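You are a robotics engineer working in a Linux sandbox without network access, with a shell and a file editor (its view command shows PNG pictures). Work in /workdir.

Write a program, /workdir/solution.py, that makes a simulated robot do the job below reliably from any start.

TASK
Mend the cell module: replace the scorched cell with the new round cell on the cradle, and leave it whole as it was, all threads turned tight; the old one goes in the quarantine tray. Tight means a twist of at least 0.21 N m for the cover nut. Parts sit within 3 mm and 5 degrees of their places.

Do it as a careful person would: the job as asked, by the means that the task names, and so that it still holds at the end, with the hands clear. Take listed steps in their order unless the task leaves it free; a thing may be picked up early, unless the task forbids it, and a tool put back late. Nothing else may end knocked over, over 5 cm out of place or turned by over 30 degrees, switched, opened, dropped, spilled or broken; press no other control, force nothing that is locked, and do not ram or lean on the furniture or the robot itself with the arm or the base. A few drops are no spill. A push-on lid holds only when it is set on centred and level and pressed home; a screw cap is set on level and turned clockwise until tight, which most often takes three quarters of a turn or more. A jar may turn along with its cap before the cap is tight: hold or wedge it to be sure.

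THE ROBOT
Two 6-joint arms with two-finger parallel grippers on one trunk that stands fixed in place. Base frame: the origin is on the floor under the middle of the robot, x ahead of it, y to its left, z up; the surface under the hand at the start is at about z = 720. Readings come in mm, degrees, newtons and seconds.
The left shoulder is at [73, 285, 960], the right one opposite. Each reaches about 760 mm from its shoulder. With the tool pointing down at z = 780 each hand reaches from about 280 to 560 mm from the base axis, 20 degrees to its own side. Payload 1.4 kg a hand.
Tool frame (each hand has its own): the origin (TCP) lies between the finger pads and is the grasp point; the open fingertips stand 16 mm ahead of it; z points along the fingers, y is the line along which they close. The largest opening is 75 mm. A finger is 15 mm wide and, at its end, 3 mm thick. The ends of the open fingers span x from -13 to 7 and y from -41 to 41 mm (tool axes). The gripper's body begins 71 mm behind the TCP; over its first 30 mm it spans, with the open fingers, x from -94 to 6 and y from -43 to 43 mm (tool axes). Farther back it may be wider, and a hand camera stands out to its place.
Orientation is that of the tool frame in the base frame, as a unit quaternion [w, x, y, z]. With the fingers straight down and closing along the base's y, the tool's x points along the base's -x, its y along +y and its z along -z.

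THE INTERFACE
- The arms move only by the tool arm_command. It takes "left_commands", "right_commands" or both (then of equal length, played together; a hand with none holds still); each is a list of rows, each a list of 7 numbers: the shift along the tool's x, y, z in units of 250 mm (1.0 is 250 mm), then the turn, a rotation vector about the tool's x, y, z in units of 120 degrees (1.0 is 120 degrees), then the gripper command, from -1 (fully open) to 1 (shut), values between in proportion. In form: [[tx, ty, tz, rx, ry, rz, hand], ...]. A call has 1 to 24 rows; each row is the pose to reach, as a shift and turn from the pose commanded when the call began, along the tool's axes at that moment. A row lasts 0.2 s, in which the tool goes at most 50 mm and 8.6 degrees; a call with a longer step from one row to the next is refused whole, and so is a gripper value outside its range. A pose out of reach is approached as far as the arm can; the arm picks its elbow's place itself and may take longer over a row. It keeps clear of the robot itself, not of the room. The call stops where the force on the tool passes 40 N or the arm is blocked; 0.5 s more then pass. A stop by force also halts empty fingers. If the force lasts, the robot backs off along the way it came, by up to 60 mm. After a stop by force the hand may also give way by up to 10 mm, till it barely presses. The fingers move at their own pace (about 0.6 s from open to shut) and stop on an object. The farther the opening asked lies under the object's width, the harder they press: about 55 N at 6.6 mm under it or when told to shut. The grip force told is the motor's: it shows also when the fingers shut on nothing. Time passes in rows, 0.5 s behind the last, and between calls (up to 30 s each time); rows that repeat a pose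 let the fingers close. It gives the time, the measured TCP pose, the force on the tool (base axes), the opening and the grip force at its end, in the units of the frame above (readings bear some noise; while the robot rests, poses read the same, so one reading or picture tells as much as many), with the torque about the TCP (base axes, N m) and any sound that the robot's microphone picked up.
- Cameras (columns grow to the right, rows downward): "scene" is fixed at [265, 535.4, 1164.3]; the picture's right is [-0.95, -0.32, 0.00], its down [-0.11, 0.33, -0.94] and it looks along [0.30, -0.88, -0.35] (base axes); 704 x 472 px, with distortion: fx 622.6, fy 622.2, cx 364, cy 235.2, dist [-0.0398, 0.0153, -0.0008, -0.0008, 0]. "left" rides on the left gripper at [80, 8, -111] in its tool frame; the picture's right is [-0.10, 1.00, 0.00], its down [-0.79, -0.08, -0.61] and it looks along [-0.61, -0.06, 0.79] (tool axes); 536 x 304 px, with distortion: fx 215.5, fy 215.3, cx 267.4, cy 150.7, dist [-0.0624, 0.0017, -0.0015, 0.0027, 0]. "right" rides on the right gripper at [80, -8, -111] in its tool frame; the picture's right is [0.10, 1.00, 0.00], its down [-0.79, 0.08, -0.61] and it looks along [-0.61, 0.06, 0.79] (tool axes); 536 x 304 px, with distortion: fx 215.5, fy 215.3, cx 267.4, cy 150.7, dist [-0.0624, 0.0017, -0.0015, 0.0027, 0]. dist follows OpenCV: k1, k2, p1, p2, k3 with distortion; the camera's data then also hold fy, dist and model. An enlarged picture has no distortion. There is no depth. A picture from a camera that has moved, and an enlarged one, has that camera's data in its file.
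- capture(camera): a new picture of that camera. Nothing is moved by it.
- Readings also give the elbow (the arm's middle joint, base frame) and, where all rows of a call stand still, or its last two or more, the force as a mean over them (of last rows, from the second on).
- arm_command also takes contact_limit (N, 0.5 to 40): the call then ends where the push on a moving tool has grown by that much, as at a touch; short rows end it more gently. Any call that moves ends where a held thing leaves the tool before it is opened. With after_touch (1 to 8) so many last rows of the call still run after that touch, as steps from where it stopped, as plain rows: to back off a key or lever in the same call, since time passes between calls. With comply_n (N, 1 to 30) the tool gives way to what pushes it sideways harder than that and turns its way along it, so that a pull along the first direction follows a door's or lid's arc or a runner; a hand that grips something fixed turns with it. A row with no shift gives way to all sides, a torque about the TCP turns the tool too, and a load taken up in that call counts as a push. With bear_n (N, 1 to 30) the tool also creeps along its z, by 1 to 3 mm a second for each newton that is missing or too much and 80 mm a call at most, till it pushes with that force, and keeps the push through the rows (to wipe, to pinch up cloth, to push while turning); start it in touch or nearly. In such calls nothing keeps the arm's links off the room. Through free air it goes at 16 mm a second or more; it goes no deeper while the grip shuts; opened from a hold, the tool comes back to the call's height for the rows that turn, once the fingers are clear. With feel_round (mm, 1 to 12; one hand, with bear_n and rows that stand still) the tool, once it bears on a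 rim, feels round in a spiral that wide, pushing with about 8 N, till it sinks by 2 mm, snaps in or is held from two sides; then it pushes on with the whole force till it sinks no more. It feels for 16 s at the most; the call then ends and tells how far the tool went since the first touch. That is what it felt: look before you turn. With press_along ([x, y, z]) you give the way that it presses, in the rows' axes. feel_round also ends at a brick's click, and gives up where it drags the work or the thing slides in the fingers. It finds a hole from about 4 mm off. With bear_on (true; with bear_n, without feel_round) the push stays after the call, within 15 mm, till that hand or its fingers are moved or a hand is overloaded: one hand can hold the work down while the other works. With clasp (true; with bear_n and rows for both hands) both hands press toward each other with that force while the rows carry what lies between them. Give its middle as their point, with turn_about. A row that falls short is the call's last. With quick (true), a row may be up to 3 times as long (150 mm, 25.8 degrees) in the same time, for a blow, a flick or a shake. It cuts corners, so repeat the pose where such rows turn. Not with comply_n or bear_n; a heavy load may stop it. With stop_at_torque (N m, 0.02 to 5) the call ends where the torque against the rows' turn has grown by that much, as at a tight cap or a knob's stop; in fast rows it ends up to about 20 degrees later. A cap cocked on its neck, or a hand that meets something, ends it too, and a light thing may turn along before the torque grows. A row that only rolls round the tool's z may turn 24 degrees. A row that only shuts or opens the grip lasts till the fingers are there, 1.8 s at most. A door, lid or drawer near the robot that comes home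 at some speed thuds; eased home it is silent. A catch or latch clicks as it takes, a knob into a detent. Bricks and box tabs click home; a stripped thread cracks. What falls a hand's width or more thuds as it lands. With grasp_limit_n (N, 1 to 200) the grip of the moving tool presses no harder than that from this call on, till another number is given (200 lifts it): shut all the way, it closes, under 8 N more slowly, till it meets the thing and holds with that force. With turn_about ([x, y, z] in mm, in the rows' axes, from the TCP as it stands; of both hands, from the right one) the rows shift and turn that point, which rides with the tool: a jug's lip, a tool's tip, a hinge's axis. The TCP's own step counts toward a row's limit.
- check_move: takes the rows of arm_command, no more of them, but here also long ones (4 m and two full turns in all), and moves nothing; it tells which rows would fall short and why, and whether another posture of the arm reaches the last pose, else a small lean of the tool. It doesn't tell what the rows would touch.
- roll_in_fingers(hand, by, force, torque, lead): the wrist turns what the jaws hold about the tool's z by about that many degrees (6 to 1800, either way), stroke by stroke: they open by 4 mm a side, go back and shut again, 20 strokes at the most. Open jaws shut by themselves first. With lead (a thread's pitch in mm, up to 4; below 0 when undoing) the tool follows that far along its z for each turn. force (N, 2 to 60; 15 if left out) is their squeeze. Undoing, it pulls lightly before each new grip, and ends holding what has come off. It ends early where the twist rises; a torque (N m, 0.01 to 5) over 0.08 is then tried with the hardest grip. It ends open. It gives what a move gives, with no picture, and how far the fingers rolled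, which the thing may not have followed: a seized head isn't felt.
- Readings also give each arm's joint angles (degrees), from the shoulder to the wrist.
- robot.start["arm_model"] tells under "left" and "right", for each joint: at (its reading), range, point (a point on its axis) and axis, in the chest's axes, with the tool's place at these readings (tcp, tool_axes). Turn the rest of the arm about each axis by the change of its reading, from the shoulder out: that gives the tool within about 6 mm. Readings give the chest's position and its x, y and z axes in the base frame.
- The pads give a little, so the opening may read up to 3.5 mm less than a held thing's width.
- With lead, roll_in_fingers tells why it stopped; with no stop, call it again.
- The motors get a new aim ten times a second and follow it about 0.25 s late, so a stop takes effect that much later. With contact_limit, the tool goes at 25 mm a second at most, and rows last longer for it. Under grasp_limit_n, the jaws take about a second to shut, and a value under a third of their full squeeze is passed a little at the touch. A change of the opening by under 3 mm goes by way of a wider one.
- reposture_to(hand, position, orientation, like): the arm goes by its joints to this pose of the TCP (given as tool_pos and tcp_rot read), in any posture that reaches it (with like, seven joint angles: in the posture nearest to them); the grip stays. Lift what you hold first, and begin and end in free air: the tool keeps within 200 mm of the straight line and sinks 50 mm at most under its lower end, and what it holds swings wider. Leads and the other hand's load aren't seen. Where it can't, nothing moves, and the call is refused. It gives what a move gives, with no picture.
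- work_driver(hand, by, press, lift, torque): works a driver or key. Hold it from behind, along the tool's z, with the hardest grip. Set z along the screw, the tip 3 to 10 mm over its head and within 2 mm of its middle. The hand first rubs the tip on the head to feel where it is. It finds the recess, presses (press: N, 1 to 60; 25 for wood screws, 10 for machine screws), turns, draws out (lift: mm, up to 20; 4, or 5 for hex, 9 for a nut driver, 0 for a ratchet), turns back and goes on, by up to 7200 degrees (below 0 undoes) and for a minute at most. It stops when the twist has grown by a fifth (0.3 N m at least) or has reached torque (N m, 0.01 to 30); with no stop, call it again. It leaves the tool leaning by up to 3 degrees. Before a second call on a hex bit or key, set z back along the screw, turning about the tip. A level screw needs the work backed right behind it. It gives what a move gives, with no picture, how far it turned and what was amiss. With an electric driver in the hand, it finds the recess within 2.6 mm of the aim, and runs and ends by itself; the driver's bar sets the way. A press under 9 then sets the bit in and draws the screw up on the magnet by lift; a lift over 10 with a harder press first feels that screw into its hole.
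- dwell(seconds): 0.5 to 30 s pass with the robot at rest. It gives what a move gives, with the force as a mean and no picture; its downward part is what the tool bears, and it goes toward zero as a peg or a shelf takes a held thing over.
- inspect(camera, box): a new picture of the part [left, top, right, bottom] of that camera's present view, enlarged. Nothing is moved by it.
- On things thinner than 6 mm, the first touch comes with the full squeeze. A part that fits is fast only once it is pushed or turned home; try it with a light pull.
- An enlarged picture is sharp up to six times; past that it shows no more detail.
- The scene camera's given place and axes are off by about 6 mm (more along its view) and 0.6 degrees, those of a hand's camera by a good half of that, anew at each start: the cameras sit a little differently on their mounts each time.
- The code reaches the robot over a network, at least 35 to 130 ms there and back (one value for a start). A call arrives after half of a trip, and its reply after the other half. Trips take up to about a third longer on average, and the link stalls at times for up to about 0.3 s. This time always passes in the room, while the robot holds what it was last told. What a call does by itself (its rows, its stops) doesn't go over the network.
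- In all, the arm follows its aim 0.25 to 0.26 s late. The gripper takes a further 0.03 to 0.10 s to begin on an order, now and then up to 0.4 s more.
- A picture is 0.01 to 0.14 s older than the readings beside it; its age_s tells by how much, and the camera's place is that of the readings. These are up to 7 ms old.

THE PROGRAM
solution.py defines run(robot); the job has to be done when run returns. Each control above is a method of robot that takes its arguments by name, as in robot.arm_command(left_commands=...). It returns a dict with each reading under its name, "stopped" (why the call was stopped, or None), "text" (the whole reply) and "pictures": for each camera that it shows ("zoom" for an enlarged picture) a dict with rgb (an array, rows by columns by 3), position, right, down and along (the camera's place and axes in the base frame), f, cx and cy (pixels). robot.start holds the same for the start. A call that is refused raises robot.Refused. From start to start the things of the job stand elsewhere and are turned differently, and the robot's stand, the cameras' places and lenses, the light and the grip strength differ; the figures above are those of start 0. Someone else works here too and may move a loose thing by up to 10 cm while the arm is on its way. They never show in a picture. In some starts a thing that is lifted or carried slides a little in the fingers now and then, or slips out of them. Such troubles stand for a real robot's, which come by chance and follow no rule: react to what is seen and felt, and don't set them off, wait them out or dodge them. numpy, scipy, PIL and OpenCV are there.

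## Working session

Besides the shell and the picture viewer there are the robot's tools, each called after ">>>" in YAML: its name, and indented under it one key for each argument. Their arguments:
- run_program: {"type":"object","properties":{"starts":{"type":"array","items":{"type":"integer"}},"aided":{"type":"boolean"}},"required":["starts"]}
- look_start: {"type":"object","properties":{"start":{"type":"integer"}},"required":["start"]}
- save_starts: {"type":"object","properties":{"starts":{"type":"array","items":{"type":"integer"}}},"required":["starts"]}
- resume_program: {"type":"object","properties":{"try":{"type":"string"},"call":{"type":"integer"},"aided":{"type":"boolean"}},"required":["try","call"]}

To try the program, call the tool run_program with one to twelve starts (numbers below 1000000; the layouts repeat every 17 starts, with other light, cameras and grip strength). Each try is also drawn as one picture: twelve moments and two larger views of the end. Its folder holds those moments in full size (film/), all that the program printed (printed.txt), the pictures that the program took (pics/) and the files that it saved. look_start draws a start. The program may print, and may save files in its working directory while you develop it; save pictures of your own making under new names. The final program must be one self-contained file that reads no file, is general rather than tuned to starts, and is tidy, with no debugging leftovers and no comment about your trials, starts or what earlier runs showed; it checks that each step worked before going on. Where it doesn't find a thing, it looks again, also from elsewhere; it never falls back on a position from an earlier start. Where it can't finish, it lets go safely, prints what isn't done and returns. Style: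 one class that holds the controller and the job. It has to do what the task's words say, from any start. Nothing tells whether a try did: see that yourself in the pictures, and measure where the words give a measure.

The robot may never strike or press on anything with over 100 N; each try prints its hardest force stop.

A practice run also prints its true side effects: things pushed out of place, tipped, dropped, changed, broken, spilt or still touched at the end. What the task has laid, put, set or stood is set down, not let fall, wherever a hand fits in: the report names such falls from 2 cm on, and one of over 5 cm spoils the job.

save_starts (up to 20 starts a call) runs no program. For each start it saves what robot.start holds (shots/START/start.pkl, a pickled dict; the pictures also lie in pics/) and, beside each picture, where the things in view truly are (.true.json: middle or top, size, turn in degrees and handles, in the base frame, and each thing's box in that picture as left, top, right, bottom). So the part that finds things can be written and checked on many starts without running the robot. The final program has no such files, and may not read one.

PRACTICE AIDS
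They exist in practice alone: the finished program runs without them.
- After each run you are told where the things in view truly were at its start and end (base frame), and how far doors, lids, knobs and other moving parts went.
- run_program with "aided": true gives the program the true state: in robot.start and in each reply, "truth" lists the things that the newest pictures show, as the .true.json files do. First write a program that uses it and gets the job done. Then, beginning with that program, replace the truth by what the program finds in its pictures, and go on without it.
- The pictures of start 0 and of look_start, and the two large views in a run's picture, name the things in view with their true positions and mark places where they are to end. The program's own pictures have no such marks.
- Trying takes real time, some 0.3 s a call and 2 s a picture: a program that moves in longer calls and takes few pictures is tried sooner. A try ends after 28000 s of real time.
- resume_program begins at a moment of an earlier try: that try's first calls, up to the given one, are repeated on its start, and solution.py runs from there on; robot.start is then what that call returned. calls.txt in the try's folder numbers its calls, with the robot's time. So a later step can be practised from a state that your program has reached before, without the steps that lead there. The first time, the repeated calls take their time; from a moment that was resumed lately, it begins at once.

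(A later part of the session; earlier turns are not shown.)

```bash
cd /workdir; cat src/64_map.py src/66_choose.py
```

```text
    # ------------------------------------------------------------ the map

    def note(self, name, pose, place="table", shape=None):
        """Put a thing on the map; the pose and shape of a part whose place is the module are in the module's axes."""
        self.things[name] = SimpleNamespace(pose=pose, place=place, shape=shape or kind_of(name).body)

    def fitted(self):
        return [name for name, thing in self.things.items() if thing.place == "module"]

    def top(self):
        """The name of the part that closes the module."""
        return "lid" if "lid" in self.things else "cover"

    def part_lid(self):
        """From now on, handle cover and comb one by one."""
        lid = self.things.pop("lid")
        self.note("comb", lid.pose)
        self.note("cover", lid.pose, lid.place)

    def where(self, name):
        thing = self.things[name]
        return self.things["module"].pose @ thing.pose if thing.place == "module" else thing.pose

    def look_of(self, name):
        if name == "module":
            return join(*(self.things[part].shape for part in [name] + self.fitted()))
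        return kind_of(name).look

    def obstacles(self, ignore=()):
        """Shape and pose of all that stands on the table."""
        module = self.things.get("module")
        return [(thing.shape, module.pose if thing.place == "module" else thing.pose) for name, thing in self.things.items()
                if name not in ignore and (module.place if thing.place == "module" else thing.place) not in ("hand", "lost")]

    def screens(self, name, hand):
        """What may hide a thing from the camera of this hand."""
        found = self.obstacles([name] + (self.fitted() if name == "module" else []))
        for arm in self.arms:
            if arm.held and arm.held.name != name:
                found.append((kind_of(arm.held.name).body, self.tool(arm) @ arm.held.grasp))
            if arm.held and arm.name != hand:
                found.append((hand_shape(arm.gap), self.tool(arm)))
        return found

    def park(self, arm):
        if np.abs(lookouts(arm)[-1] - arm.joints).max() > 4:
            self.travel(arm, lookouts(arm)[-1])

    def go(self, arm, joints):
        """Travel, with the other arm out of the way."""
        self.park(self.other(arm))
        self.travel(arm, joints)

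    def guesses(self, view, name, centre, half):
        """Poses that a thing may have in a picture."""
        if name in PAINT:
            floor = CRADLE_AXIS - 16 if self.things[name].place == "cradle" else 0.0
            return cell_guesses(view, PAINT[name], centre, half, floor, self.screens(name, view.hand))
        module, closed = self.things["module"].pose, self.top() in self.fitted()
        if name in NUTS:
            poses = nut_guesses(view, centre, half) + (nut_guesses(view, module[:2, 3], 130, module) if closed else [])
            return [pose for pose in poses if self.clearance(pose[None, :3, 3] + 20 * Z, [name]) > 10]
        if name == "tray":
            return tray_guesses(view, centre, half)
        if name in BRIDGES:
            poses = bridge_guesses(view, module[:2, 3], 120, 3.5) + bridge_guesses(view, centre, half, -underside(name))
        elif name == "comb":
            poses = [pose @ shift(x) for pose in bridge_guesses(view, centre, half, -LID_BOTTOM) for x in BRIDGES.values()]
        elif name == "module" and not closed:
            poses = []
        else:
            poses = lid_guesses(view, TABLE + LID_TOP - underside(name), centre, min(half, 300))
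        return [pose if pose[:3, 0] @ self.where(name)[:3, 0] > 0 else pose @ spin(Z * 180) for pose in poses]

    def measure(self, view, name, guesses, reach=5.0):
        """The best fit of a thing in a picture from these guesses, or None if none is credible."""
        kind, screens = kind_of(name), self.screens(name, view.hand)
        shape = self.look_of(name)
        fits = [fit_edges(view, shape, guess, kind.spread, reach * (1 + (name == "tray")), screens, kind.middle) for guess in guesses]
        fits = [fit for fit in fits if fit.support > 0.65 and fit.count > (35 if name != "module" else 55 if fit.support > 0.88 else 100)]
        for twin in (NUTS if name in NUTS else BRIDGES if name in BRIDGES else ()):
            if twin != name and self.things[twin].place != "lost":
                fits = [fit for fit in fits if norm((self.where(twin) - fit.pose)[:3, 3]) > 22]
        if name in PAINT:
            module = self.things["module"]
            fits = [fit for fit in fits if distance(module.shape, (inv(module.pose) @ fit.pose)[None, :3, 3]) > 8
                    and np.diff(cell_likeness(view, [fit.pose, fit.pose @ spin(X * 180)], PAINT[name], screens)) < 0.3]
        return max(fits, key=lambda fit: fit.count * fit.support, default=None)

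    def examine(self, arm, name, border=12.0):
        """Measure a thing at about its place on the map, and put the map right; its pose as this arm sees it, or None."""
        thing = self.things[name]
        view = self.snap(arm, carry(thing.pose, corners(self.look_of(name))), border)
        fit = self.measure(view, name, [thing.pose])
        nearby = [shift(*offset) for offset in 6 * np.array([0 * Z, X, -X, Y, -Y])]
        if fit is None or fit.support < 0.9:
            fit = self.measure(view, name, [*(nearby @ thing.pose), *self.guesses(view, name, thing.pose[:2, 3], 130 + border)])
        if fit is None:
            fit = self.measure(view, name, [shift(*turn(Z * yaw) @ X * far) @ thing.pose for far in (11, 18) for yaw in range(0, 360, 45)])
        if name in NUTS and thing.place == "lost":
            for offsets in (nearby, nearby[:1]):
                poses = tumbled(name, thing.pose if fit is None else self.settled(name, fit.pose), (0, 45, 90, 180))
                fit = self.measure(view, name, [offset @ pose for offset in offsets for pose in poses])
        if fit is None:
            return None
        thing.pose, thing.view = self.settled(name, fit.pose, floor_of(name, thing.pose)), view
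        if thing.place == "cradle":
            self.note("cradle", level(*thing.pose[:2, 3], heading(thing.pose[:3, 2])), shape=CRADLE)
        return fit.pose

    @staticmethod
    def settled(name, pose, floor=TABLE):
        """The pose at rest of a thing seen in this pose: on this floor, the table or the lid, or else on whatever bears it."""
        seen = max(TABLE, floor_of(name, pose)) if kind_of(name).weight else TABLE
        if name == "cover":
            floor = TABLE + (COMB_TOP - LID_BOTTOM) * (seen > TABLE + 6)
        return resting(name, pose, next((height for height in (floor, TABLE, TABLE + LID_TOP) if abs(height - seen) < 14), seen))

    def spot(self, arm, name, view):
        """Look closely at whatever in a wide picture may be this thing; True once it is found."""
        thing = self.things[name]
        known = thing.pose
        centres = [(x, y) for x in (380, 600) for y in (-400, -130, 130, 400)]
        slotted = name in ("module", "lid", "cover")
        if slotted:
            top = TABLE + LID_TOP - underside(name)
            tiles = [np.array([(x + dx, y + dy, top) for dx in (-100, 100) for dy in (-130, 130)]) for x, y in centres]
            tiles = [tile for tile in tiles if in_sight(view, carry(inv(view.pose), tile.mean(0)))]
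            tiles.sort(key=lambda tile: norm(tile.mean(0) - known[:3, 3]))
            found = (self.guesses(self.snap(arm, tile), name, tile.mean(0), 260) for tile in tiles)
            guesses = (poses[len(poses) // 2] for poses in found if poses)
        else:
            guesses = sorted(self.guesses(view, name, (550, 0), 600), key=lambda pose: norm(pose[:3, 3] - known[:3, 3]))[:8]
        for guess in guesses:
            thing.pose = resting(name, guess, TABLE if slotted else floor_of(name, guess))
            if self.examine(arm, name, 40) is not None:
                return True
        thing.pose = known
        return False

    def search(self, name):
        """Find a thing that isn't where the map has it, from one place after the other."""
        if self.fell_home(name):
            return
        thing = self.things[name]
        thing.place = "lost" if name in NUTS else thing.place
        around = thing.pose[:3, 3] * (1, 1, 0) + [(x, y, TABLE + 20) for x in (-90, 90) for y in (-90, 90)]
        arms = sorted(self.arms, key=lambda arm: norm(arm.read_pose[:3, 3] - thing.pose[:3, 3]))
        stations = [(arms[0], None)] + [(arm, joints) for arm in arms for joints in lookouts(arm)[::-1]]
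        for arm in arms:
            close = self.viewpoints(arm, around, 1500, 170, 300)
            stations += [(arm, close[index]) for index in spread_out(close, 3)[:len(close)]]
        for arm, joints in stations:
            if joints is not None:
                self.go(arm, joints)
            if self.spot(arm, name, self.snap(arm)):
                thing.place = "table" if thing.place == "lost" else thing.place
                return
        raise Trouble(f"the {name} is nowhere to be seen")

    def locate(self, arm, name):
        """The pose of a thing as this arm sees it, if it is about where the map has it; else it is sought, and None."""
        thing = self.things[name]
        if thing.place == "module":
            seen = self.locate(arm, "module")
            return None if seen is None else seen @ thing.pose
        expected, seen = thing.pose, self.examine(arm, name)
        if seen is None:
            self.search(name)
        elif name in ("tray", "module") or between(seen[:3, 2], expected[:3, 2]) < 15:
            moved = carry(thing.pose, corners(self.look_of(name))) - carry(expected, corners(self.look_of(name)))
            return seen if np.linalg.norm(moved, axis=1).max() < 22 else None
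        return None

    def module_seen(self, arm):
        seen = self.locate(arm, "module")
        if seen is None:
            raise Trouble("the module has been moved")
        return seen

    def stations(self, name):
        """Bring the hands' cameras to one place after the other from which they see the whole of a thing; yields the arm."""
        pose = self.where(name)
        for arm in sorted(self.arms, key=lambda arm: norm(arm.root - pose[:3, 3])):
            close = self.viewpoints(arm, carry(pose, corners(self.look_of(name))), 2500, 110, 260)
            for index in spread_out(close, 2, np.abs(close - arm.joints).sum(1).argmin()) if len(close) else ():
                self.park(self.other(arm))
                if self.route(arm, close[index]) is not None:
                    self.travel(arm, close[index])
                    yield arm

    def face(self, name):
        """Bring a hand's camera to where it sees the whole of a thing; returns its arm."""
        for arm in self.stations(name):
            return arm
        raise Trouble(f"no camera can be brought to the {name}")

    def glance(self, arm, name):
        """The pose of a part that should be at its place on the module and how far it is off that, or None and infinity."""
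        expected, kind = self.where(name), kind_of(name)
        view = self.snap(arm, carry(expected, corners(kind.look)), 20)
        guesses = [shift(z=rise) @ expected for rise in (0, -3, 3, 8, 16) + (28, 40) * (name in PLATES)]
        if name in BRIDGES:
            guesses += self.guesses(view, name, expected[:2, 3], 60)
        fit = self.measure(view, name, guesses)
        if fit is None or between(fit.pose[:3, 2], expected[:3, 2]) > 15:
            return None, np.inf
        return fit.pose, norm(carry(fit.pose, kind.middle) - carry(expected, kind.middle))

    def confirm(self, name, arm=None):
        """Look, from better places too, whether a part sits at its place on the module; if not, put the map right."""
        if arm and self.glance(arm, name)[1] < 7:
            return
        for arm in self.stations(name):
            if name not in PLATES:
                self.examine(arm, "module")
            pose, off = self.glance(arm, name)
            if off < 7:
                return
            if pose is not None:
                return self.note(name, self.settled(name, pose), "lost" if name in NUTS else "table")
        self.note(name, self.where(name), "lost")

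    def seat_of(self, name):
        """Pose and shape, in the module's axes, of a part that is just set on its place; None if it has none."""
        if name in NUTS:
            return shift(NUTS[name], 0, LID_TOP + THREAD), nut_on_stud(NUTS[name])
        if name in BRIDGES:
            return shift(BRIDGES[name]), bridge_at(BRIDGES[name])
        if name in PLATES:
            return np.eye(4), COMB if name == "comb" else kind_of(name).look
        return self.pocket if name in PAINT else None

    def fell_home(self, name):
        """Whether a part that was lost near its place on the module is seen there or close by."""
        last, seat = self.things[name].pose, self.seat_of(name)
        if seat is None or norm((self.things["module"].pose @ seat[0] - last)[:2, 3]) > 60:
            return False
        self.note(name, seat[0], "module", seat[1])
        self.confirm(name)
        return self.things[name].place != "lost"

    def sight(self, arm):
        """Add a sighting of the module to the calibration; a module that has been moved gets a new stand."""
        module, expected = self.things["module"], self.things["module"].pose
        doubt = (70, 40, 25, 20, 12)[min(len(arm.sightings), 4)]
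        seen = self.examine(arm, "module", doubt * 0.7)
        if seen is not None:
            if not self.stands or norm((seen @ shift(z=80) - expected @ shift(z=80))[:3, 3]) > doubt:
                self.stands.append(module.pose)
            noise = np.array([0.4, 0.4, 0.4, 0.12, 0.1, 0.1]) * max(1, norm(module.view.pose[:3, 3] - seen[:3, 3]) / 350) ** 2
            arm.sightings.append((module.view, inv(module.view.pose) @ seen, noise, len(self.stands) - 1))
            self.calibrate()

    def survey(self):
        """Find the module, the free table and the other things, and calibrate both arms on the module."""
        for arm in self.arms:
            self.anchor(arm)
        for arm in sorted(self.arms, key=lambda arm: -abs(arm.read_pose[1, 3])):
            self.park(arm)
            self.find_mount(arm)
        self.note("module", level(510, 0, -90), "lost", join(BASE, *(cell_in_pocket(x, True) for x in POCKETS)))
        self.note("lid", np.eye(4), "module")
        for name, x in NUTS.items():
            self.note(name, shift(x, 0, LID_TOP), "module", nut_on_stud(x))
        self.search("module")
        views = []
        for arm in self.arms:
            for joints in lookouts(arm):
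                self.go(arm, joints)
                views.append((arm, self.snap(arm)))
                self.sight(arm)
        self.map_table(views)
        for arm in self.arms:
            module = self.things["module"].pose
            close = self.viewpoints(arm, carry(module, [(x, y, LID_TOP) for x in np.linspace(-110, 110, 9) for y in (-27, 27)]), 1500)
            weights = np.array([3, 1.5, 1, 1, 1.5, 0.6])
            close = [close[index] for index in spread_out(close * weights, 6)[:len(close)]]
            while close:
                self.go(arm, close.pop(int(np.argmin([norm((joints - arm.joints) * weights) for joints in close]))))
                self.sight(arm)
        self.map_table(views)

    def map_table(self, views):
        """Map the bare table, the board, the tray and the new cell from the wide pictures."""
        for arm, view in views:
            view.pose = self.camera(arm, view)
        views, module = [view for _, view in views], self.things["module"].pose
        grid, bare, bright = table_map(views, module)
        self.table = SimpleNamespace(corner=grid[0, 0], depth=5 * cv2.distanceTransform(bare.astype(np.uint8), cv2.DIST_L2, 5))
        boards = [[fit_edges(view, BOARD_FACE, guess, (25, 8, 3, 3, 0.5, 2), 20, [(WHOLE, module)]) for view in views]
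                  for guess in board_guesses(grid, bare, bright)]
        fits = max(([fit for fit in fits if fit.support > 0.6] for fits in boards), key=lambda fits: sum(fit.count for fit in fits), default=[])
        if sum(fit.count for fit in fits) > 400:
            poses = np.array([fit.pose for fit in fits if fit.count > 0.5 * max(other.count for other in fits)])
            middle = np.median(poses, 0)
            self.note("board", level(*middle[:2, 3], heading(middle[:3, 0])) @ spin(-X * BOARD_LEAN), shape=BOARD)
        self.note("tray", module, "lost")
        fits = [self.measure(view, "tray", self.guesses(view, "tray", (550, 0), 600)) for view in views]
        if any(fits):
            self.note("tray", resting("tray", max(filter(None, fits), key=lambda fit: fit.count * fit.support).pose))
        else:
            self.search("tray")
        self.note("new cell", module, "cradle")
        poses = [pose for view in views for pose in self.guesses(view, "new cell", (550, 0), 600)[:1] if abs(pose[2, 2]) < 0.7]
        if poses:
            pose = min(poses, key=lambda pose: sum(min(norm(pose[:3, 3] - other[:3, 3]), 40) for other in poses))
            self.note("new cell", pose, "cradle")
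            self.note("cradle", level(*pose[:2, 3], heading(pose[:3, 2])), shape=CRADLE)
        else:
            self.search("new cell")

    def rests(self, name, near, tilts=None):
        """Poses in which a part can be left on free table, each with a cost that prefers room and a short way.

        A nut stays the way up that it is, unless tilts are given.
        """
        if name not in ROUND:
            poses = [level(0, 0, heading(self.things["module"].pose[:3, 0]) + yaw, -underside(name)) for yaw in range(-60, 61, 20)]
            foot, radius = np.array([(x, 0, 88) for x in (-85, -42, 0, 42, 85)]), 37
        elif name in NUTS:
            poses = tumbled(name, level(0, 0), tilts or [90 * round(between(self.where(name)[:3, 2], Z) / 90)])
            foot, radius = np.array([(0, 0, 9)]), 14
        else:
            poses = [standing(Z * (TABLE + 35), up) for up in (True, False)] + [lying(Z * (TABLE + 16), yaw) for yaw in range(0, 360, 30)]
            foot, radius = np.array([(0, 0, -20), (0, 0, 20)]), 20
        pitch = 25 if len(poses) < 10 else 50
        places = np.array([shift(x, y) for x in range(250, 680, pitch) for y in range(-600, 601, pitch)])
        poses = (places[:, None] @ np.array(poses)).reshape(-1, 4, 4)
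        points = carry(poses, foot)
        cells = np.clip(np.round((points - self.table.corner)[..., 1::-1] / 5).astype(int), 0, len(self.table.depth) - 1)
        inland = self.table.depth[cells[..., 0], cells[..., 1]].min(1) - radius
        room = self.clearance(points, [name]).min(1) - radius
        if name in NUTS and "lid" in self.fitted() and "old cell" not in self.things:
            room = np.minimum(room, distance(LID, carry(inv(self.lid_rest()), points)).min(1) - radius)
        costs = np.maximum(70 - room, 0) / 8 + np.maximum(70 - inland, 0) / 8 + np.linalg.norm(poses[:, :2, 3] - near[:2], axis=1) / 100
        if name != "new cell" and "new cell" in self.things:
            costs += np.maximum(200 - np.linalg.norm((points - self.things["new cell"].pose[:3, 3])[..., :2], axis=2).min(1), 0) / 10
        if name in PAINT:
            costs += 25 * (np.abs(poses[:, 2, 2]) < 0.7)
        costs += np.maximum(28 - np.minimum(room, inland), 0)
        good = (inland > 12) & (room > 14) & (np.hypot(poses[:, 0, 3] - 60, np.abs(poses[:, 1, 3]) - 300) < 560)
        return list(zip(poses[good], costs[good]))

    def lid_rest(self):
        """Where the lid is going to be laid."""
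        return self.plan("lid", self.rests("lid", self.where("lid")[:3, 3]), flat_grasps("lid")).end

    # ------------------------------------------------------------ choosing arm, grasp and way

    def ease(self, arm, name, tools, opening, lift):
        """How well the open hand fits at each of these poses, behind it and above it: spare room and reach, up to 14 mm."""
        joints = solve(arm, np.stack([tools, tools @ shift(z=-35), shift(z=lift) @ tools]))
        reach = np.minimum(np.minimum(14, 1.2 * leeway(joints[0]) - 3), spare_reach(joints).min(0))
        spare, good = reach.copy(), reach > 0
        if good.any():
            spare[good] = np.minimum(reach[good], self.room(arm, joints[:, good], [name], opening, alone=True).min(0))
        return spare, reach

    def best_tool(self, arm, name, pose, grasp):
        """The cost and the best of the tool's poses that hold a part at this pose with this grasp."""
        tools = pose @ spins_of(name) @ grasp.pose
        spare, reach = self.ease(arm, name, tools, grasp.opening, self.lift_at(name, pose))
        around = np.maximum(np.roll(spare, 1), -2) + np.maximum(np.roll(spare, -1), -2)
        best = np.argmax(spare + 0.1 * around + 0.1 * reach + 0.03 * leeway(solve(arm, tools)))
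        return (24 / (spare[best] + 0.5) + (14 - reach[best]) / 2 if spare[best] > 1 else np.inf), tools[best]

    def plan(self, name, goals, grasps, last=None, steepest=90.0):
        """Arm, grasp and end pose of the first leg of the cheapest way to a goal, by way of the table if need be.

        Goals come with their costs. At the goal the tool may lean by steepest at the most; last names its arm and grasp.
        """
        start, stops = self.where(name), [] if name == "lid" else self.rests(name, goals[0][0][:3, 3])
        poses, extra = map(np.array, zip((start, 0.0), *goals, *stops))
        is_goal = np.arange(len(poses)) <= len(goals)
        is_goal[0] = False
        ways = [(arm, grasp) for arm in self.arms for grasp in grasps]
        price = 12 + np.array([grasp.cost for _, grasp in ways])
        costs = np.full((len(ways), len(poses)), np.inf)
        for row, (arm, grasp) in zip(costs, ways):
            tools, hand = poses[:, None] @ (spins_of(name)[::2] @ grasp.pose), hand_balls(grasp.opening)
            over = (tools[..., 2, :3] @ hand[:, :3].T + tools[..., 2, 3:] - hand[:, 3]).min(-1) - TABLE
            may_end = (-tools[..., 2, 2] > np.cos(np.radians(steepest + 1))) & (not last or (last[0] is arm and last[1] is grasp))
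            good = (over > -1) & (may_end | ~is_goal[:, None])
            reach = np.full(good.shape, -1.0)
            reach[good] = np.minimum(14, spare_reach(inverse(arm, tools[good])) + 2)
            spare = np.minimum(over + 2, reach)
            row[:] = np.where(spare > 1, 24 / (np.abs(spare) + 0.5) + (14 - reach) / 2, np.inf).min(1)
        checked = set()
        while True:
            so_far, steps = np.where(np.arange(len(poses)) == 0, 0.0, np.inf), []
            for _ in range(3 if stops else 1):
                taken = np.where(is_goal, np.inf, so_far) + costs
                put = (taken.min(1) + price)[:, None] + costs + extra
                steps.append((taken.argmin(1), put.argmin(0), np.where(is_goal, put.min(0), np.inf)))
                so_far = put.min(0)
            count, end = np.unravel_index(np.argmin([total for _, _, total in steps]), (len(steps), len(poses)))
            if np.isinf(steps[count][2][end]):
                raise Trouble(f"no arm can move the {name} to its place")
            legs = []
            for source, way, _ in steps[count::-1]:
                legs.append((way[end], source[way[end]], end))
                end = legs[-1][1]
            unchecked = {(way, place) for way, *places in legs for place in places} - checked
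            if not unchecked:
                way, _, end = legs[-1]
                return SimpleNamespace(arm=ways[way][0], grasp=ways[way][1], end=poses[end], final=is_goal[end], legs=legs)
            for way, place in unchecked:
                costs[way, place] = self.best_tool(ways[way][0], name, poses[place], ways[way][1])[0]
            checked |= unchecked

    def lift_at(self, name, pose):
        """How far a part at this pose must rise to be clear."""
        if norm(carry(inv(self.things["module"].pose), pose[:3, 3])[:2] * (0.3, 1)) < 36:
            return 48.0 if name in PLATES else 80.0 if name in PAINT else 20.0
        return 50.0 if norm((pose - self.things["tray"].pose)[:2, 3]) < 70 else 30.0
```

```bash
cd /workdir; cat src/70_handle.py src/72_line.py src/75_nuts.py
```

```text
    # ------------------------------------------------------------ picking and placing

    def move(self, arm, pose, pace=8.0):
        if not self.slide(arm, pose, pace):
            raise Trouble(f"the {arm.name} hand was stopped: {self.reason}")

    def close(self, arm, name, grasp):
        self.grip(arm, grasp.width - 12)
        if not -5 < arm.gap - grasp.width < 2.5:
            raise Trouble(f"the fingers missed the {name}")

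    def hold(self, arm, name, grasp, pose):
        """Note that the hand has a part, which has this pose."""
        arm.held = SimpleNamespace(name=name, grasp=inv(self.tool(arm)) @ pose, width=grasp.width, opening=grasp.opening)
        self.note(name, pose, "hand")

    def check_hold(self, arm):
        """Make sure that the hand still has its part, and measure how that sits in the fingers."""
        held, kind, tool = arm.held, kind_of(arm.held.name), self.tool(arm)
        if arm.gap < held.width - 6:
            raise Trouble(f"the {held.name} slipped out of the fingers")
        view = self.snap(arm, carry(tool @ held.grasp, corners(kind.look)), 10)
        axes = np.abs(held.grasp[:3, :3].T)
        spread = np.r_[axes @ (4, 0.7, 4), np.minimum(axes @ (1, 6, 1), (9, 9, 0.01 if held.name in ROUND else 9))]
        middle = carry(held.grasp, kind.middle)
        centred = shift(y=-middle[1]) @ held.grasp

        def best(guesses):
            return max((fit_edges(view, kind.look, guess, spread, 4, (), kind.middle) for guess in guesses),
                       key=lambda fit: fit.count * fit.support)

        fit = best([tool @ centred])
        if fit.support < 0.9:
            fit = best(tool @ shift(x, 0, z) @ centred for x in (-5, 0, 5) for z in (-5, 0, 5, 10))
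        if held.name == self.top():
            fit = best(fit.pose @ shift(x) for x in (0, -SLOT_PITCH, SLOT_PITCH))
        if fit.support > 0.6:
            held.grasp = inv(tool) @ fit.pose
        if held.name == "lid" and lowest_point(inv(held.grasp), held.width) > COMB_TOP - 3.5:
            self.part_lid()
            held.name = "cover"
            raise Trouble("the lid has slid so far that the fingers have lost its comb")
        return fit.support > 0.6

    def take(self, arm, name, grasp):
        """Grip a part and lift it clear; False if it was not where it was expected."""
        planned = self.where(name)
        tool, lift = self.best_tool(arm, name, planned, grasp)[1], self.lift_at(name, planned)
        self.grip(arm, grasp.opening)
        self.go(arm, solve(arm, tool @ shift(z=-35)))
        seen = self.locate(arm, name)
        if seen is None:
            return False
        tool, spare = seen @ inv(planned) @ tool, grasp.opening - grasp.width
        for back in (24, 0):
            self.move(arm, tool @ shift(z=-back), 5)
            self.settle(arm, tool @ shift(z=-back), across=min(1.5, spare / 6), depth=1.2 + back / 6, tilt=1.5)
        before = self.tool(arm)
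        self.close(arm, name, grasp)
        self.hold(arm, name, grasp, self.tool(arm) @ inv(before) @ seen)
        tool = seen @ inv(arm.held.grasp)
        for rise in np.linspace(0, lift, 4)[1:]:
            self.move(arm, shift(z=rise) @ tool, 5)
        self.check_hold(arm)
        return True

    def tool_for(self, arm, pose):
        """The cost and the best pose of the tool that sets the held part down at a pose; it may sit a little deep."""
        held = arm.held
        slack = shift(z=4 + np.clip(TABLE + 1 - lowest_point(pose @ inv(held.grasp), held.opening), 0, 8))
        cost, tool = self.best_tool(arm, held.name, slack @ pose, Grasp(inv(held.grasp), held.width, held.opening))
        return cost, inv(slack) @ tool

    def hover(self, arm, pose, aside=(0, 0, 0)):
        """Carry the held part over a pose; returns that pose, turned about the part's axis as suits the arm best."""
        held = arm.held
        tool = self.tool_for(arm, pose)[1]
        self.go(arm, solve(arm, shift(*(aside + Z * self.lift_at(held.name, pose))) @ tool))
        pose = tool @ held.grasp
        self.check_hold(arm)
        return pose

    def lower(self, arm, pose, beyond=15.0):
        """Lower the held part to a pose and past it till it bears; returns how far above the pose it came to rest."""
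        tool = pose @ inv(arm.held.grasp)
        for depth in np.arange(0, beyond + 1, 4.0):
            self.move(arm, shift(z=-depth) @ tool, 3)
            over = self.tool(arm)[2, 3] - tool[2, 3]
            if over + depth > 5.5:
                break
        return over

    def let_go(self, arm, opening):
        """Take the strain off the arm, then open the fingers."""
        self.send(arm, [arm.joints] * 2)
        self.grip(arm, opening)

    def release(self, arm):
        """Let go of the held part and draw back."""
        held, arm.held = arm.held, None
        self.note(held.name, self.tool(arm) @ held.grasp)
        roomy = self.room(arm, arm.joints, [held.name], held.opening + 10) > min(3, self.room(arm, arm.joints, [held.name], held.opening) - 1)
        self.let_go(arm, held.opening + 10 * roomy)
        for length in (14, 24):
            self.draw_back(arm, length)

    def set_down(self, arm, pose):
        """Set the held part on the table or in the tray, and see that it stays."""
        name = arm.held.name
        self.move(arm, shift(z=6) @ pose @ inv(arm.held.grasp), 5)
        self.settle(arm, shift(z=5) @ pose @ inv(arm.held.grasp), across=3, depth=3, tilt=1.0, tries=4)
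        self.lower(arm, pose)
        self.release(arm)
        self.things[name].pose = resting(name, self.things[name].pose, floor_of(name, pose))
        if self.examine(arm, name) is None:
            self.search(name)

    def handiest(self, arm, goals):
        """Of poses with their costs, the best one for the held part as it sits in the fingers, or None."""
        best = (np.inf, None)
        for pose, cost in sorted(goals, key=lambda goal: goal[1]):
            if cost + 2 < best[0] and norm((carry(pose, kind_of(arm.held.name).middle) - arm.root)[:2]) < 720:
                best = min(best, (cost + self.tool_for(arm, pose)[0], pose), key=lambda choice: choice[0])
        return best[1]

    def put_aside(self, arm):
        """Set the held part on the handiest free spot."""
        pose = self.handiest(arm, self.rests(arm.held.name, self.tool(arm)[:3, 3]))
        if pose is None:
            raise Trouble(f"there is no free spot for the {arm.held.name}")
        self.set_down(arm, self.hover(arm, pose))

    def fetch(self, name, goals, grasps, **limits):
        """Take a part with an arm and a grasp that can bring it to a goal; goals gives their poses and costs anew."""
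        for _ in range(8):
            leg = self.plan(name, goals(), grasps, **limits)
            if self.take(leg.arm, name, leg.grasp):
                end = self.handiest(leg.arm, [(leg.end, 0.0)])
                if end is None and leg.final:
                    end = self.handiest(leg.arm, goals())
                if end is None:
                    self.put_aside(leg.arm)
                elif leg.final:
                    return leg.arm, end
                else:
                    self.set_down(leg.arm, self.hover(leg.arm, end))
        raise Trouble(f"the {name} could not be picked up")

    def lay_aside(self, name, grasps, tilts=None):
        """Take a part and set it on free table."""
        arm, pose = self.fetch(name, lambda: self.rests(name, self.where(name)[:3, 3], tilts), grasps)
        self.set_down(arm, self.hover(arm, pose))

    # ------------------------------------------------------------ lining a held part up with the module

    def take_post(self, arm, known, size):
        """Bring the other arm's camera to where it adds most to what is known of the held part's place."""
        other, name, pose = self.other(arm), arm.held.name, self.tool(arm) @ arm.held.grasp
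        look, screens = kind_of(name).look, self.screens(name, other.name)
        posts = self.viewpoints(other, carry(pose, corners(look)), 5000, 70, 380, 14)
        posts = posts[self.room(other, posts) > 40]
        eyes, best = (forward(other, posts) @ other.mount)[:, :3, 3], []
        weights = sight_weight(eyes - carry(pose, foot_of(name, pose)), size)
        for index in np.argsort(level_doubt(known + weights))[:80]:
            points = carry(pose, edges(look, carry(inv(pose), eyes[index]))[::3, :3])
            share = unscreened(points, eyes[index], screens).mean()
            if share > 0.45:
                best.append((level_doubt(known + share ** 2 * weights[index]), index))
        for _, index in sorted(best)[:5]:
            with suppress(Trouble):
                self.travel(other, posts[index])
                return True
        return False

    def compare(self, arm, viewer):
        """The held part's pose in the module's axes, and the ray to it, from one picture of both; or None."""
        name, module = arm.held.name, self.things["module"].pose
        kind, pose = kind_of(name), self.tool(arm) @ arm.held.grasp
        foot = carry(pose, foot_of(name, pose))
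        around = foot + [(x, y, z) for x in (-45, 45) for y in (-45, 45) for z in (-30, 0)]
        view = self.snap(viewer, np.vstack([carry(pose, corners(kind.look)), around if name in ROUND else carry(module, corners(BASE))]))
        offsets = np.vstack([np.zeros(3), 5 * np.eye(3), -5 * np.eye(3)])

        def best(name, shape, guess, spread, pivot):
            screens = self.screens(name, viewer.name)
            return max((fit_edges(view, shape, shift(*offset) @ guess, spread, 3, screens, carry(inv(guess), pivot)) for offset in offsets),
                       key=lambda fit: fit.count * fit.support)

        base = best("module", self.look_of("module"), module, (4, 4, 4, 0.1, 0.1, 2), foot)
        part = best(name, kind.look, pose, (4, 4, 4, 0.5, 0.5, 0.01 if name in ROUND else 1), foot)
        if min(base.support, part.support) < 0.6 or base.count < 40 or part.count < 15:
            return None
        return inv(base.pose) @ part.pose, foot - view.pose[:3, 3]

    def line_up(self, arm, seat, mouth, scatter=0.0):
        """Bring the held part just over the mouth of its seat, by pictures from several sides; returns the seat's true pose."""
        name, grasp, module = arm.held.name, arm.held.grasp, self.things["module"].pose
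        foot, size = foot_of(name, seat), 27.0 if name in NUTS else 55.0
        self.move(arm, shift(z=mouth + 10) @ module @ seat @ inv(grasp), 6)
        known, pull, turns = np.diag([0.1, 0.1, 0.3]), np.zeros(3), []
        for look in range(name not in ROUND, 4):
            if look and (level_doubt(known) < 0.65 or not self.take_post(arm, known, size)):
                break
            seen = self.compare(arm, self.other(arm) if look else arm)
            if seen is not None:
                measured, believed = (pose @ shift(*foot) for pose in (module @ seen[0], self.tool(arm) @ grasp))
                weight = sight_weight(seen[1], size)
                known, pull = known + weight, pull + weight @ (measured - believed)[:3, 3]
                turns.append(angles(measured[:3, :3] @ believed[:3, :3].T))
        self.park(self.other(arm))
        rotation = turn(np.mean(turns, 0)) if name not in ROUND and turns else np.eye(3)
        believed = self.tool(arm) @ grasp @ shift(*foot)
        measured = frame(rotation @ believed[:3, :3], believed[:3, 3] + np.linalg.solve(known, pull))
        pose = shift(*scatter * unit(self.random.normal(size=3) * (1, 1, 0))) @ believed @ inv(measured) @ module @ seat
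        self.move(arm, shift(z=mouth + 4) @ pose @ inv(grasp), 4)
        self.settle(arm, shift(z=mouth + 3) @ pose @ inv(grasp), carry(grasp, foot), across=0.5, depth=1.5, tilt=0.5 if name in PLATES else 0.9)
        return pose

    # ------------------------------------------------------------ the nuts

    def headings(self, arm, name, foot, grasp):
        """The longest run of headings at which a hand fits to a nut with the elbow well bent, and the elbow's angles."""
        yaws = heading(foot - arm.root) + np.arange(-110, 111, 5.0)
        tools = np.array([frame(turn(Z * yaw), foot + 2 * Z) for yaw in yaws]) @ grasp.pose
        elbow = np.nan_to_num(solve(arm, shift(z=20) @ tools)[:, 2])
        good = (self.ease(arm, name, tools, grasp.opening, 20)[0] > 4) & (elbow > 39)
        run = max(np.split(np.arange(len(yaws)), np.flatnonzero(~good)), key=len)[1:]
        return yaws[run], elbow[run]

    def strokes(self, name):
        """The work on a nut: the arm and the lean that give the longest strokes, and how far the nut has risen."""
        foot, choices = carry(self.things["module"].pose, (NUTS[name], 0, LID_TOP)), []
        for arm in self.arms:
            for lean in (8, 13, 18, 24, 30, 36, 42, 48):
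                yaws, elbow = self.headings(arm, name, foot, nut_grasp(lean))
                if len(yaws) > 8:
                    choices.append((np.ptp(yaws) - 1.5 * lean + 3 * min(52, elbow.max()), arm, nut_grasp(lean), yaws.mean()))
        if not choices:
            raise Trouble(f"no arm can turn the {name}")
        _, arm, grasp, yaw = max(choices, key=lambda choice: choice[0])
        rise = self.things[name].pose[2, 3] - LID_TOP if name in self.fitted() else THREAD
        return SimpleNamespace(name=name, arm=arm, grasp=grasp, foot=foot, rise=rise, yaw=yaw)

    def find_stud(self, work):
        """See where the stud leaves the lid, and set the ends of the strokes and the last heading that is far from stretched."""
        work.foot = carry(self.module_seen(work.arm), (NUTS[work.name], 0, LID_TOP))
        yaws, elbow = self.headings(work.arm, work.name, work.foot, work.grasp)
        if len(yaws) < 6:
            raise Trouble(f"there is no room to turn the {work.name}")
        work.low, work.high, work.easy = yaws[0], yaws[-1], yaws[elbow > min(54, elbow.max() - 2)][-1]

    @staticmethod
    def nut_tool(work, above=0.0, yaw=None):
        """The tool's pose at a nut on its stud."""
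        return frame(turn(Z * (work.yaw if yaw is None else yaw)), work.foot + Z * (work.rise + above)) @ work.grasp.pose

    def sweep(self, work, yaw, opening=None, above=0.0, step=19.0):
        """Swing the hand about the stud to a heading: with the fingers opened, or else turning the nut.

        It goes slower where the arm's big joints have to move much, since they would rock the module.
        """
        climb, shares = 0.0 if opening else PITCH * (yaw - work.yaw) / 360, np.linspace(0, 1, 60)

        def joints(shares):
            return solve(work.arm, np.array([self.nut_tool(work, above + share * climb, work.yaw + share * (yaw - work.yaw))
                                             for share in shares]))

        moves = np.abs(np.diff(joints(shares)[:, :5], axis=0)).max(1)
        if not np.isfinite(moves).all():
            raise Trouble(f"the hand cannot follow the {work.name}")
        rows = np.r_[0, np.cumsum(np.maximum(moves / (8.0 if opening else 3.5), abs(yaw - work.yaw) / 59 / step) + 1e-6)]
        count = int(rows[-1]) + 1
        shares = np.interp(np.r_[0.3, np.arange(1, count), count - 0.3, count] / count, rows / rows[-1], shares)
        if not self.follow(work.arm, joints(shares), opening, quick=step > 8):
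            raise Trouble(f"the hand was stopped at the {work.name}: {self.reason}")
        work.yaw, work.rise = yaw, work.rise + climb
        if work.name in self.fitted():
            self.things[work.name].pose[2, 3] = LID_TOP + work.rise

    def come_to_nut(self, work):
        """Bring the open fingers round a nut on its stud."""
        self.grip(work.arm, work.grasp.opening + 4)
        self.go(work.arm, solve(work.arm, self.nut_tool(work, 30)))
        self.find_stud(work)
        self.move(work.arm, self.nut_tool(work))

    def regrip(self, work, end):
        """Open, swing back to the "low" or "high" end of the strokes and close on the nut again."""
        arm = work.arm
        if norm((self.tool(arm) - self.nut_tool(work))[:2, 3]) > 3:
            self.let_go(arm, work.grasp.opening)
            self.find_stud(work)
            self.move(arm, self.nut_tool(work))
        self.sweep(work, getattr(work, end), work.grasp.opening)
        if not self.settle(arm, self.nut_tool(work), across=1.8, depth=2.5, tilt=2.5, tries=4):
            self.anchor(arm)
            self.find_stud(work)
            self.move(arm, self.nut_tool(work))
            self.settle(arm, self.nut_tool(work), across=1.8, depth=2.5, tilt=2.5, tries=4)
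        self.close(arm, work.name, work.grasp)

    def leave_nut(self, work):
        self.let_go(work.arm, work.grasp.opening + 4)
        self.move(work.arm, self.nut_tool(work, 22))

    def comes_off(self, work):
        """Pull lightly at the gripped nut; True if the hand parts from the module, which may be lifted along."""
        arm, start = work.arm, self.tool(work.arm)

        def height():
            seen = self.examine(arm, "module")
            return self.tool(arm)[2, 3] - (work.foot if seen is None else carry(seen, (NUTS[work.name], 0, LID_TOP)))[2]

        before, pull = height(), min(19.0, 12.5 + 12 * max(0.0, work.rise - THREAD))
        for more in (0, 5, 10):
            self.move(arm, shift(z=pull + more) @ start)
            gain = height() - before if self.tool(arm)[2, 3] - start[2, 3] > 3.3 else 0.0
            if gain > 7:
                return True
            if gain < 2.2:
                break
        self.move(arm, start, 5)
        return False

    def stand_up(self, name):
        """See to it that a loose nut stands upright on the table; let go a little short of a quarter turn, it drops flat."""
        for _ in range(5):
            pose = self.where(name)
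            if pose[2, 2] > 0.9 and pose[2, 3] < TABLE + 10:
                return
            self.lay_aside(name, righting_grasps(), (90, 104) if pose[2, 2] < -0.7 else (0, 14))
        raise Trouble(f"the {name} cannot be stood up")

    def remove_nut(self, name):
        if name in self.fitted():
            work = self.strokes(name)
            self.come_to_nut(work)
            while True:
                if work.rise > 2 * THREAD:
                    raise Trouble(f"the {name} does not come off")
                self.regrip(work, "low")
                grasp = inv(self.tool(work.arm)) @ self.nut_tool(work) @ inv(work.grasp.pose)
                self.sweep(work, work.high)
                if work.rise > THREAD - 0.3 and self.comes_off(work):
                    break
            self.hold(work.arm, name, work.grasp, self.tool(work.arm) @ grasp)
            self.move(work.arm, self.nut_tool(work, 20))
            self.check_hold(work.arm)
            self.put_aside(work.arm)
        self.stand_up(name)

    def start_nut(self, work):
        """Fetch a nut, set it on its stud and turn it till its thread has caught."""
        arm, grasp, middle = work.arm, work.grasp, work.yaw
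        self.fetch(work.name, lambda: [(frame(None, work.foot + Z * THREAD), 0.0)], [grasp] + nut_grasps(), last=(arm, grasp))
        for attempt in range(5):
            work.yaw, work.rise, work.grasp = middle, THREAD, grasp
            self.go(arm, solve(arm, self.nut_tool(work, 22)))
            self.find_stud(work)
            work.yaw = work.easy
            self.go(arm, solve(arm, self.nut_tool(work, 22)))
            self.check_hold(arm)
            tool = inv(arm.held.grasp)
            work.grasp = grasp._replace(pose=spin(-Z * heading(-tool[:3, 0])) @ tool)
            seat = inv(self.things["module"].pose) @ self.nut_tool(work) @ arm.held.grasp
            work.foot = self.line_up(arm, seat, STUD_TOP - LID_TOP - THREAD, 0.4 * attempt * (attempt > 1))[:3, 3] - Z * THREAD
            for above in (0, -7):
                self.move(arm, self.nut_tool(work, above), 2)
            self.sweep(work, work.low, above=-8, step=7)
            if not self.comes_off(work):
                arm.held, work.grasp = None, grasp
                return self.note(work.name, shift(NUTS[work.name], 0, LID_TOP + work.rise), "module", nut_on_stud(NUTS[work.name]))
        raise Trouble(f"the {work.name} does not catch on its stud")

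    def fit_nut(self, name):
        """Run a nut down till it is about to bear: tightened alone, it would lever the lid up.

        One that is on its stud but may not have caught is taken off first.
        """
        if name not in self.fitted() or self.things[name].pose[2, 3] >= LID_TOP + THREAD:
            self.remove_nut(name)
        work, clear = self.strokes(name), 0.5 if set(NUTS) - {name} < set(self.fitted()) else 0.15
        if name in self.fitted():
            self.come_to_nut(work)
        else:
            self.start_nut(work)
        while work.rise > clear + 0.03:
            self.regrip(work, "high")
            self.sweep(work, max(work.low, work.high - 360 * (work.rise - clear) / PITCH))
            self.drag.setdefault(name, []).append(work.arm.moment[2])
        self.leave_nut(work)

    def turns_along(self, work, start):
        """Whether the module has turned away from this pose with the nut."""
        seen = self.examine(work.arm, "module")
        return seen is not None and wrap(heading(start[:3, 0]) - heading(seen[:3, 0])) > 4

    def tighten(self, name, torque):
        """Turn a nut in small steps till it resists with this torque over what it took to run it down."""
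        work, drag = self.strokes(name), np.clip(np.median(self.drag.get(name, 0)), WRIST_FRICTION, 0.3)
        self.come_to_nut(work)
        while work.rise > -2.5:
            self.regrip(work, "high")
            felt, looked, start = [0.0], work.yaw, self.things["module"].pose
            while work.yaw > work.low + 2:
                step = 2.5 if len(felt) < 4 else np.clip(100 * (torque - felt[-1]), 3, 20)
                self.sweep(work, max(work.low, work.yaw - step), above=-5, step=4)
                felt.append(work.arm.moment[2] - drag)
                if min(felt[-2:]) > torque or felt[-1] > torque + 0.12:
                    return self.leave_nut(work)
                if felt[-1] > 0.7 * TIGHT and looked - work.yaw > 15:
                    looked = work.yaw
                    if self.turns_along(work, start):
                        self.leave_nut(work)
                        if max(felt) > TIGHT:
                            return
                        raise Trouble(f"the module turns along before the {name} is tight")
            self.let_go(work.arm, work.grasp.opening)
        raise Trouble(f"the {name} does not get tight")
```

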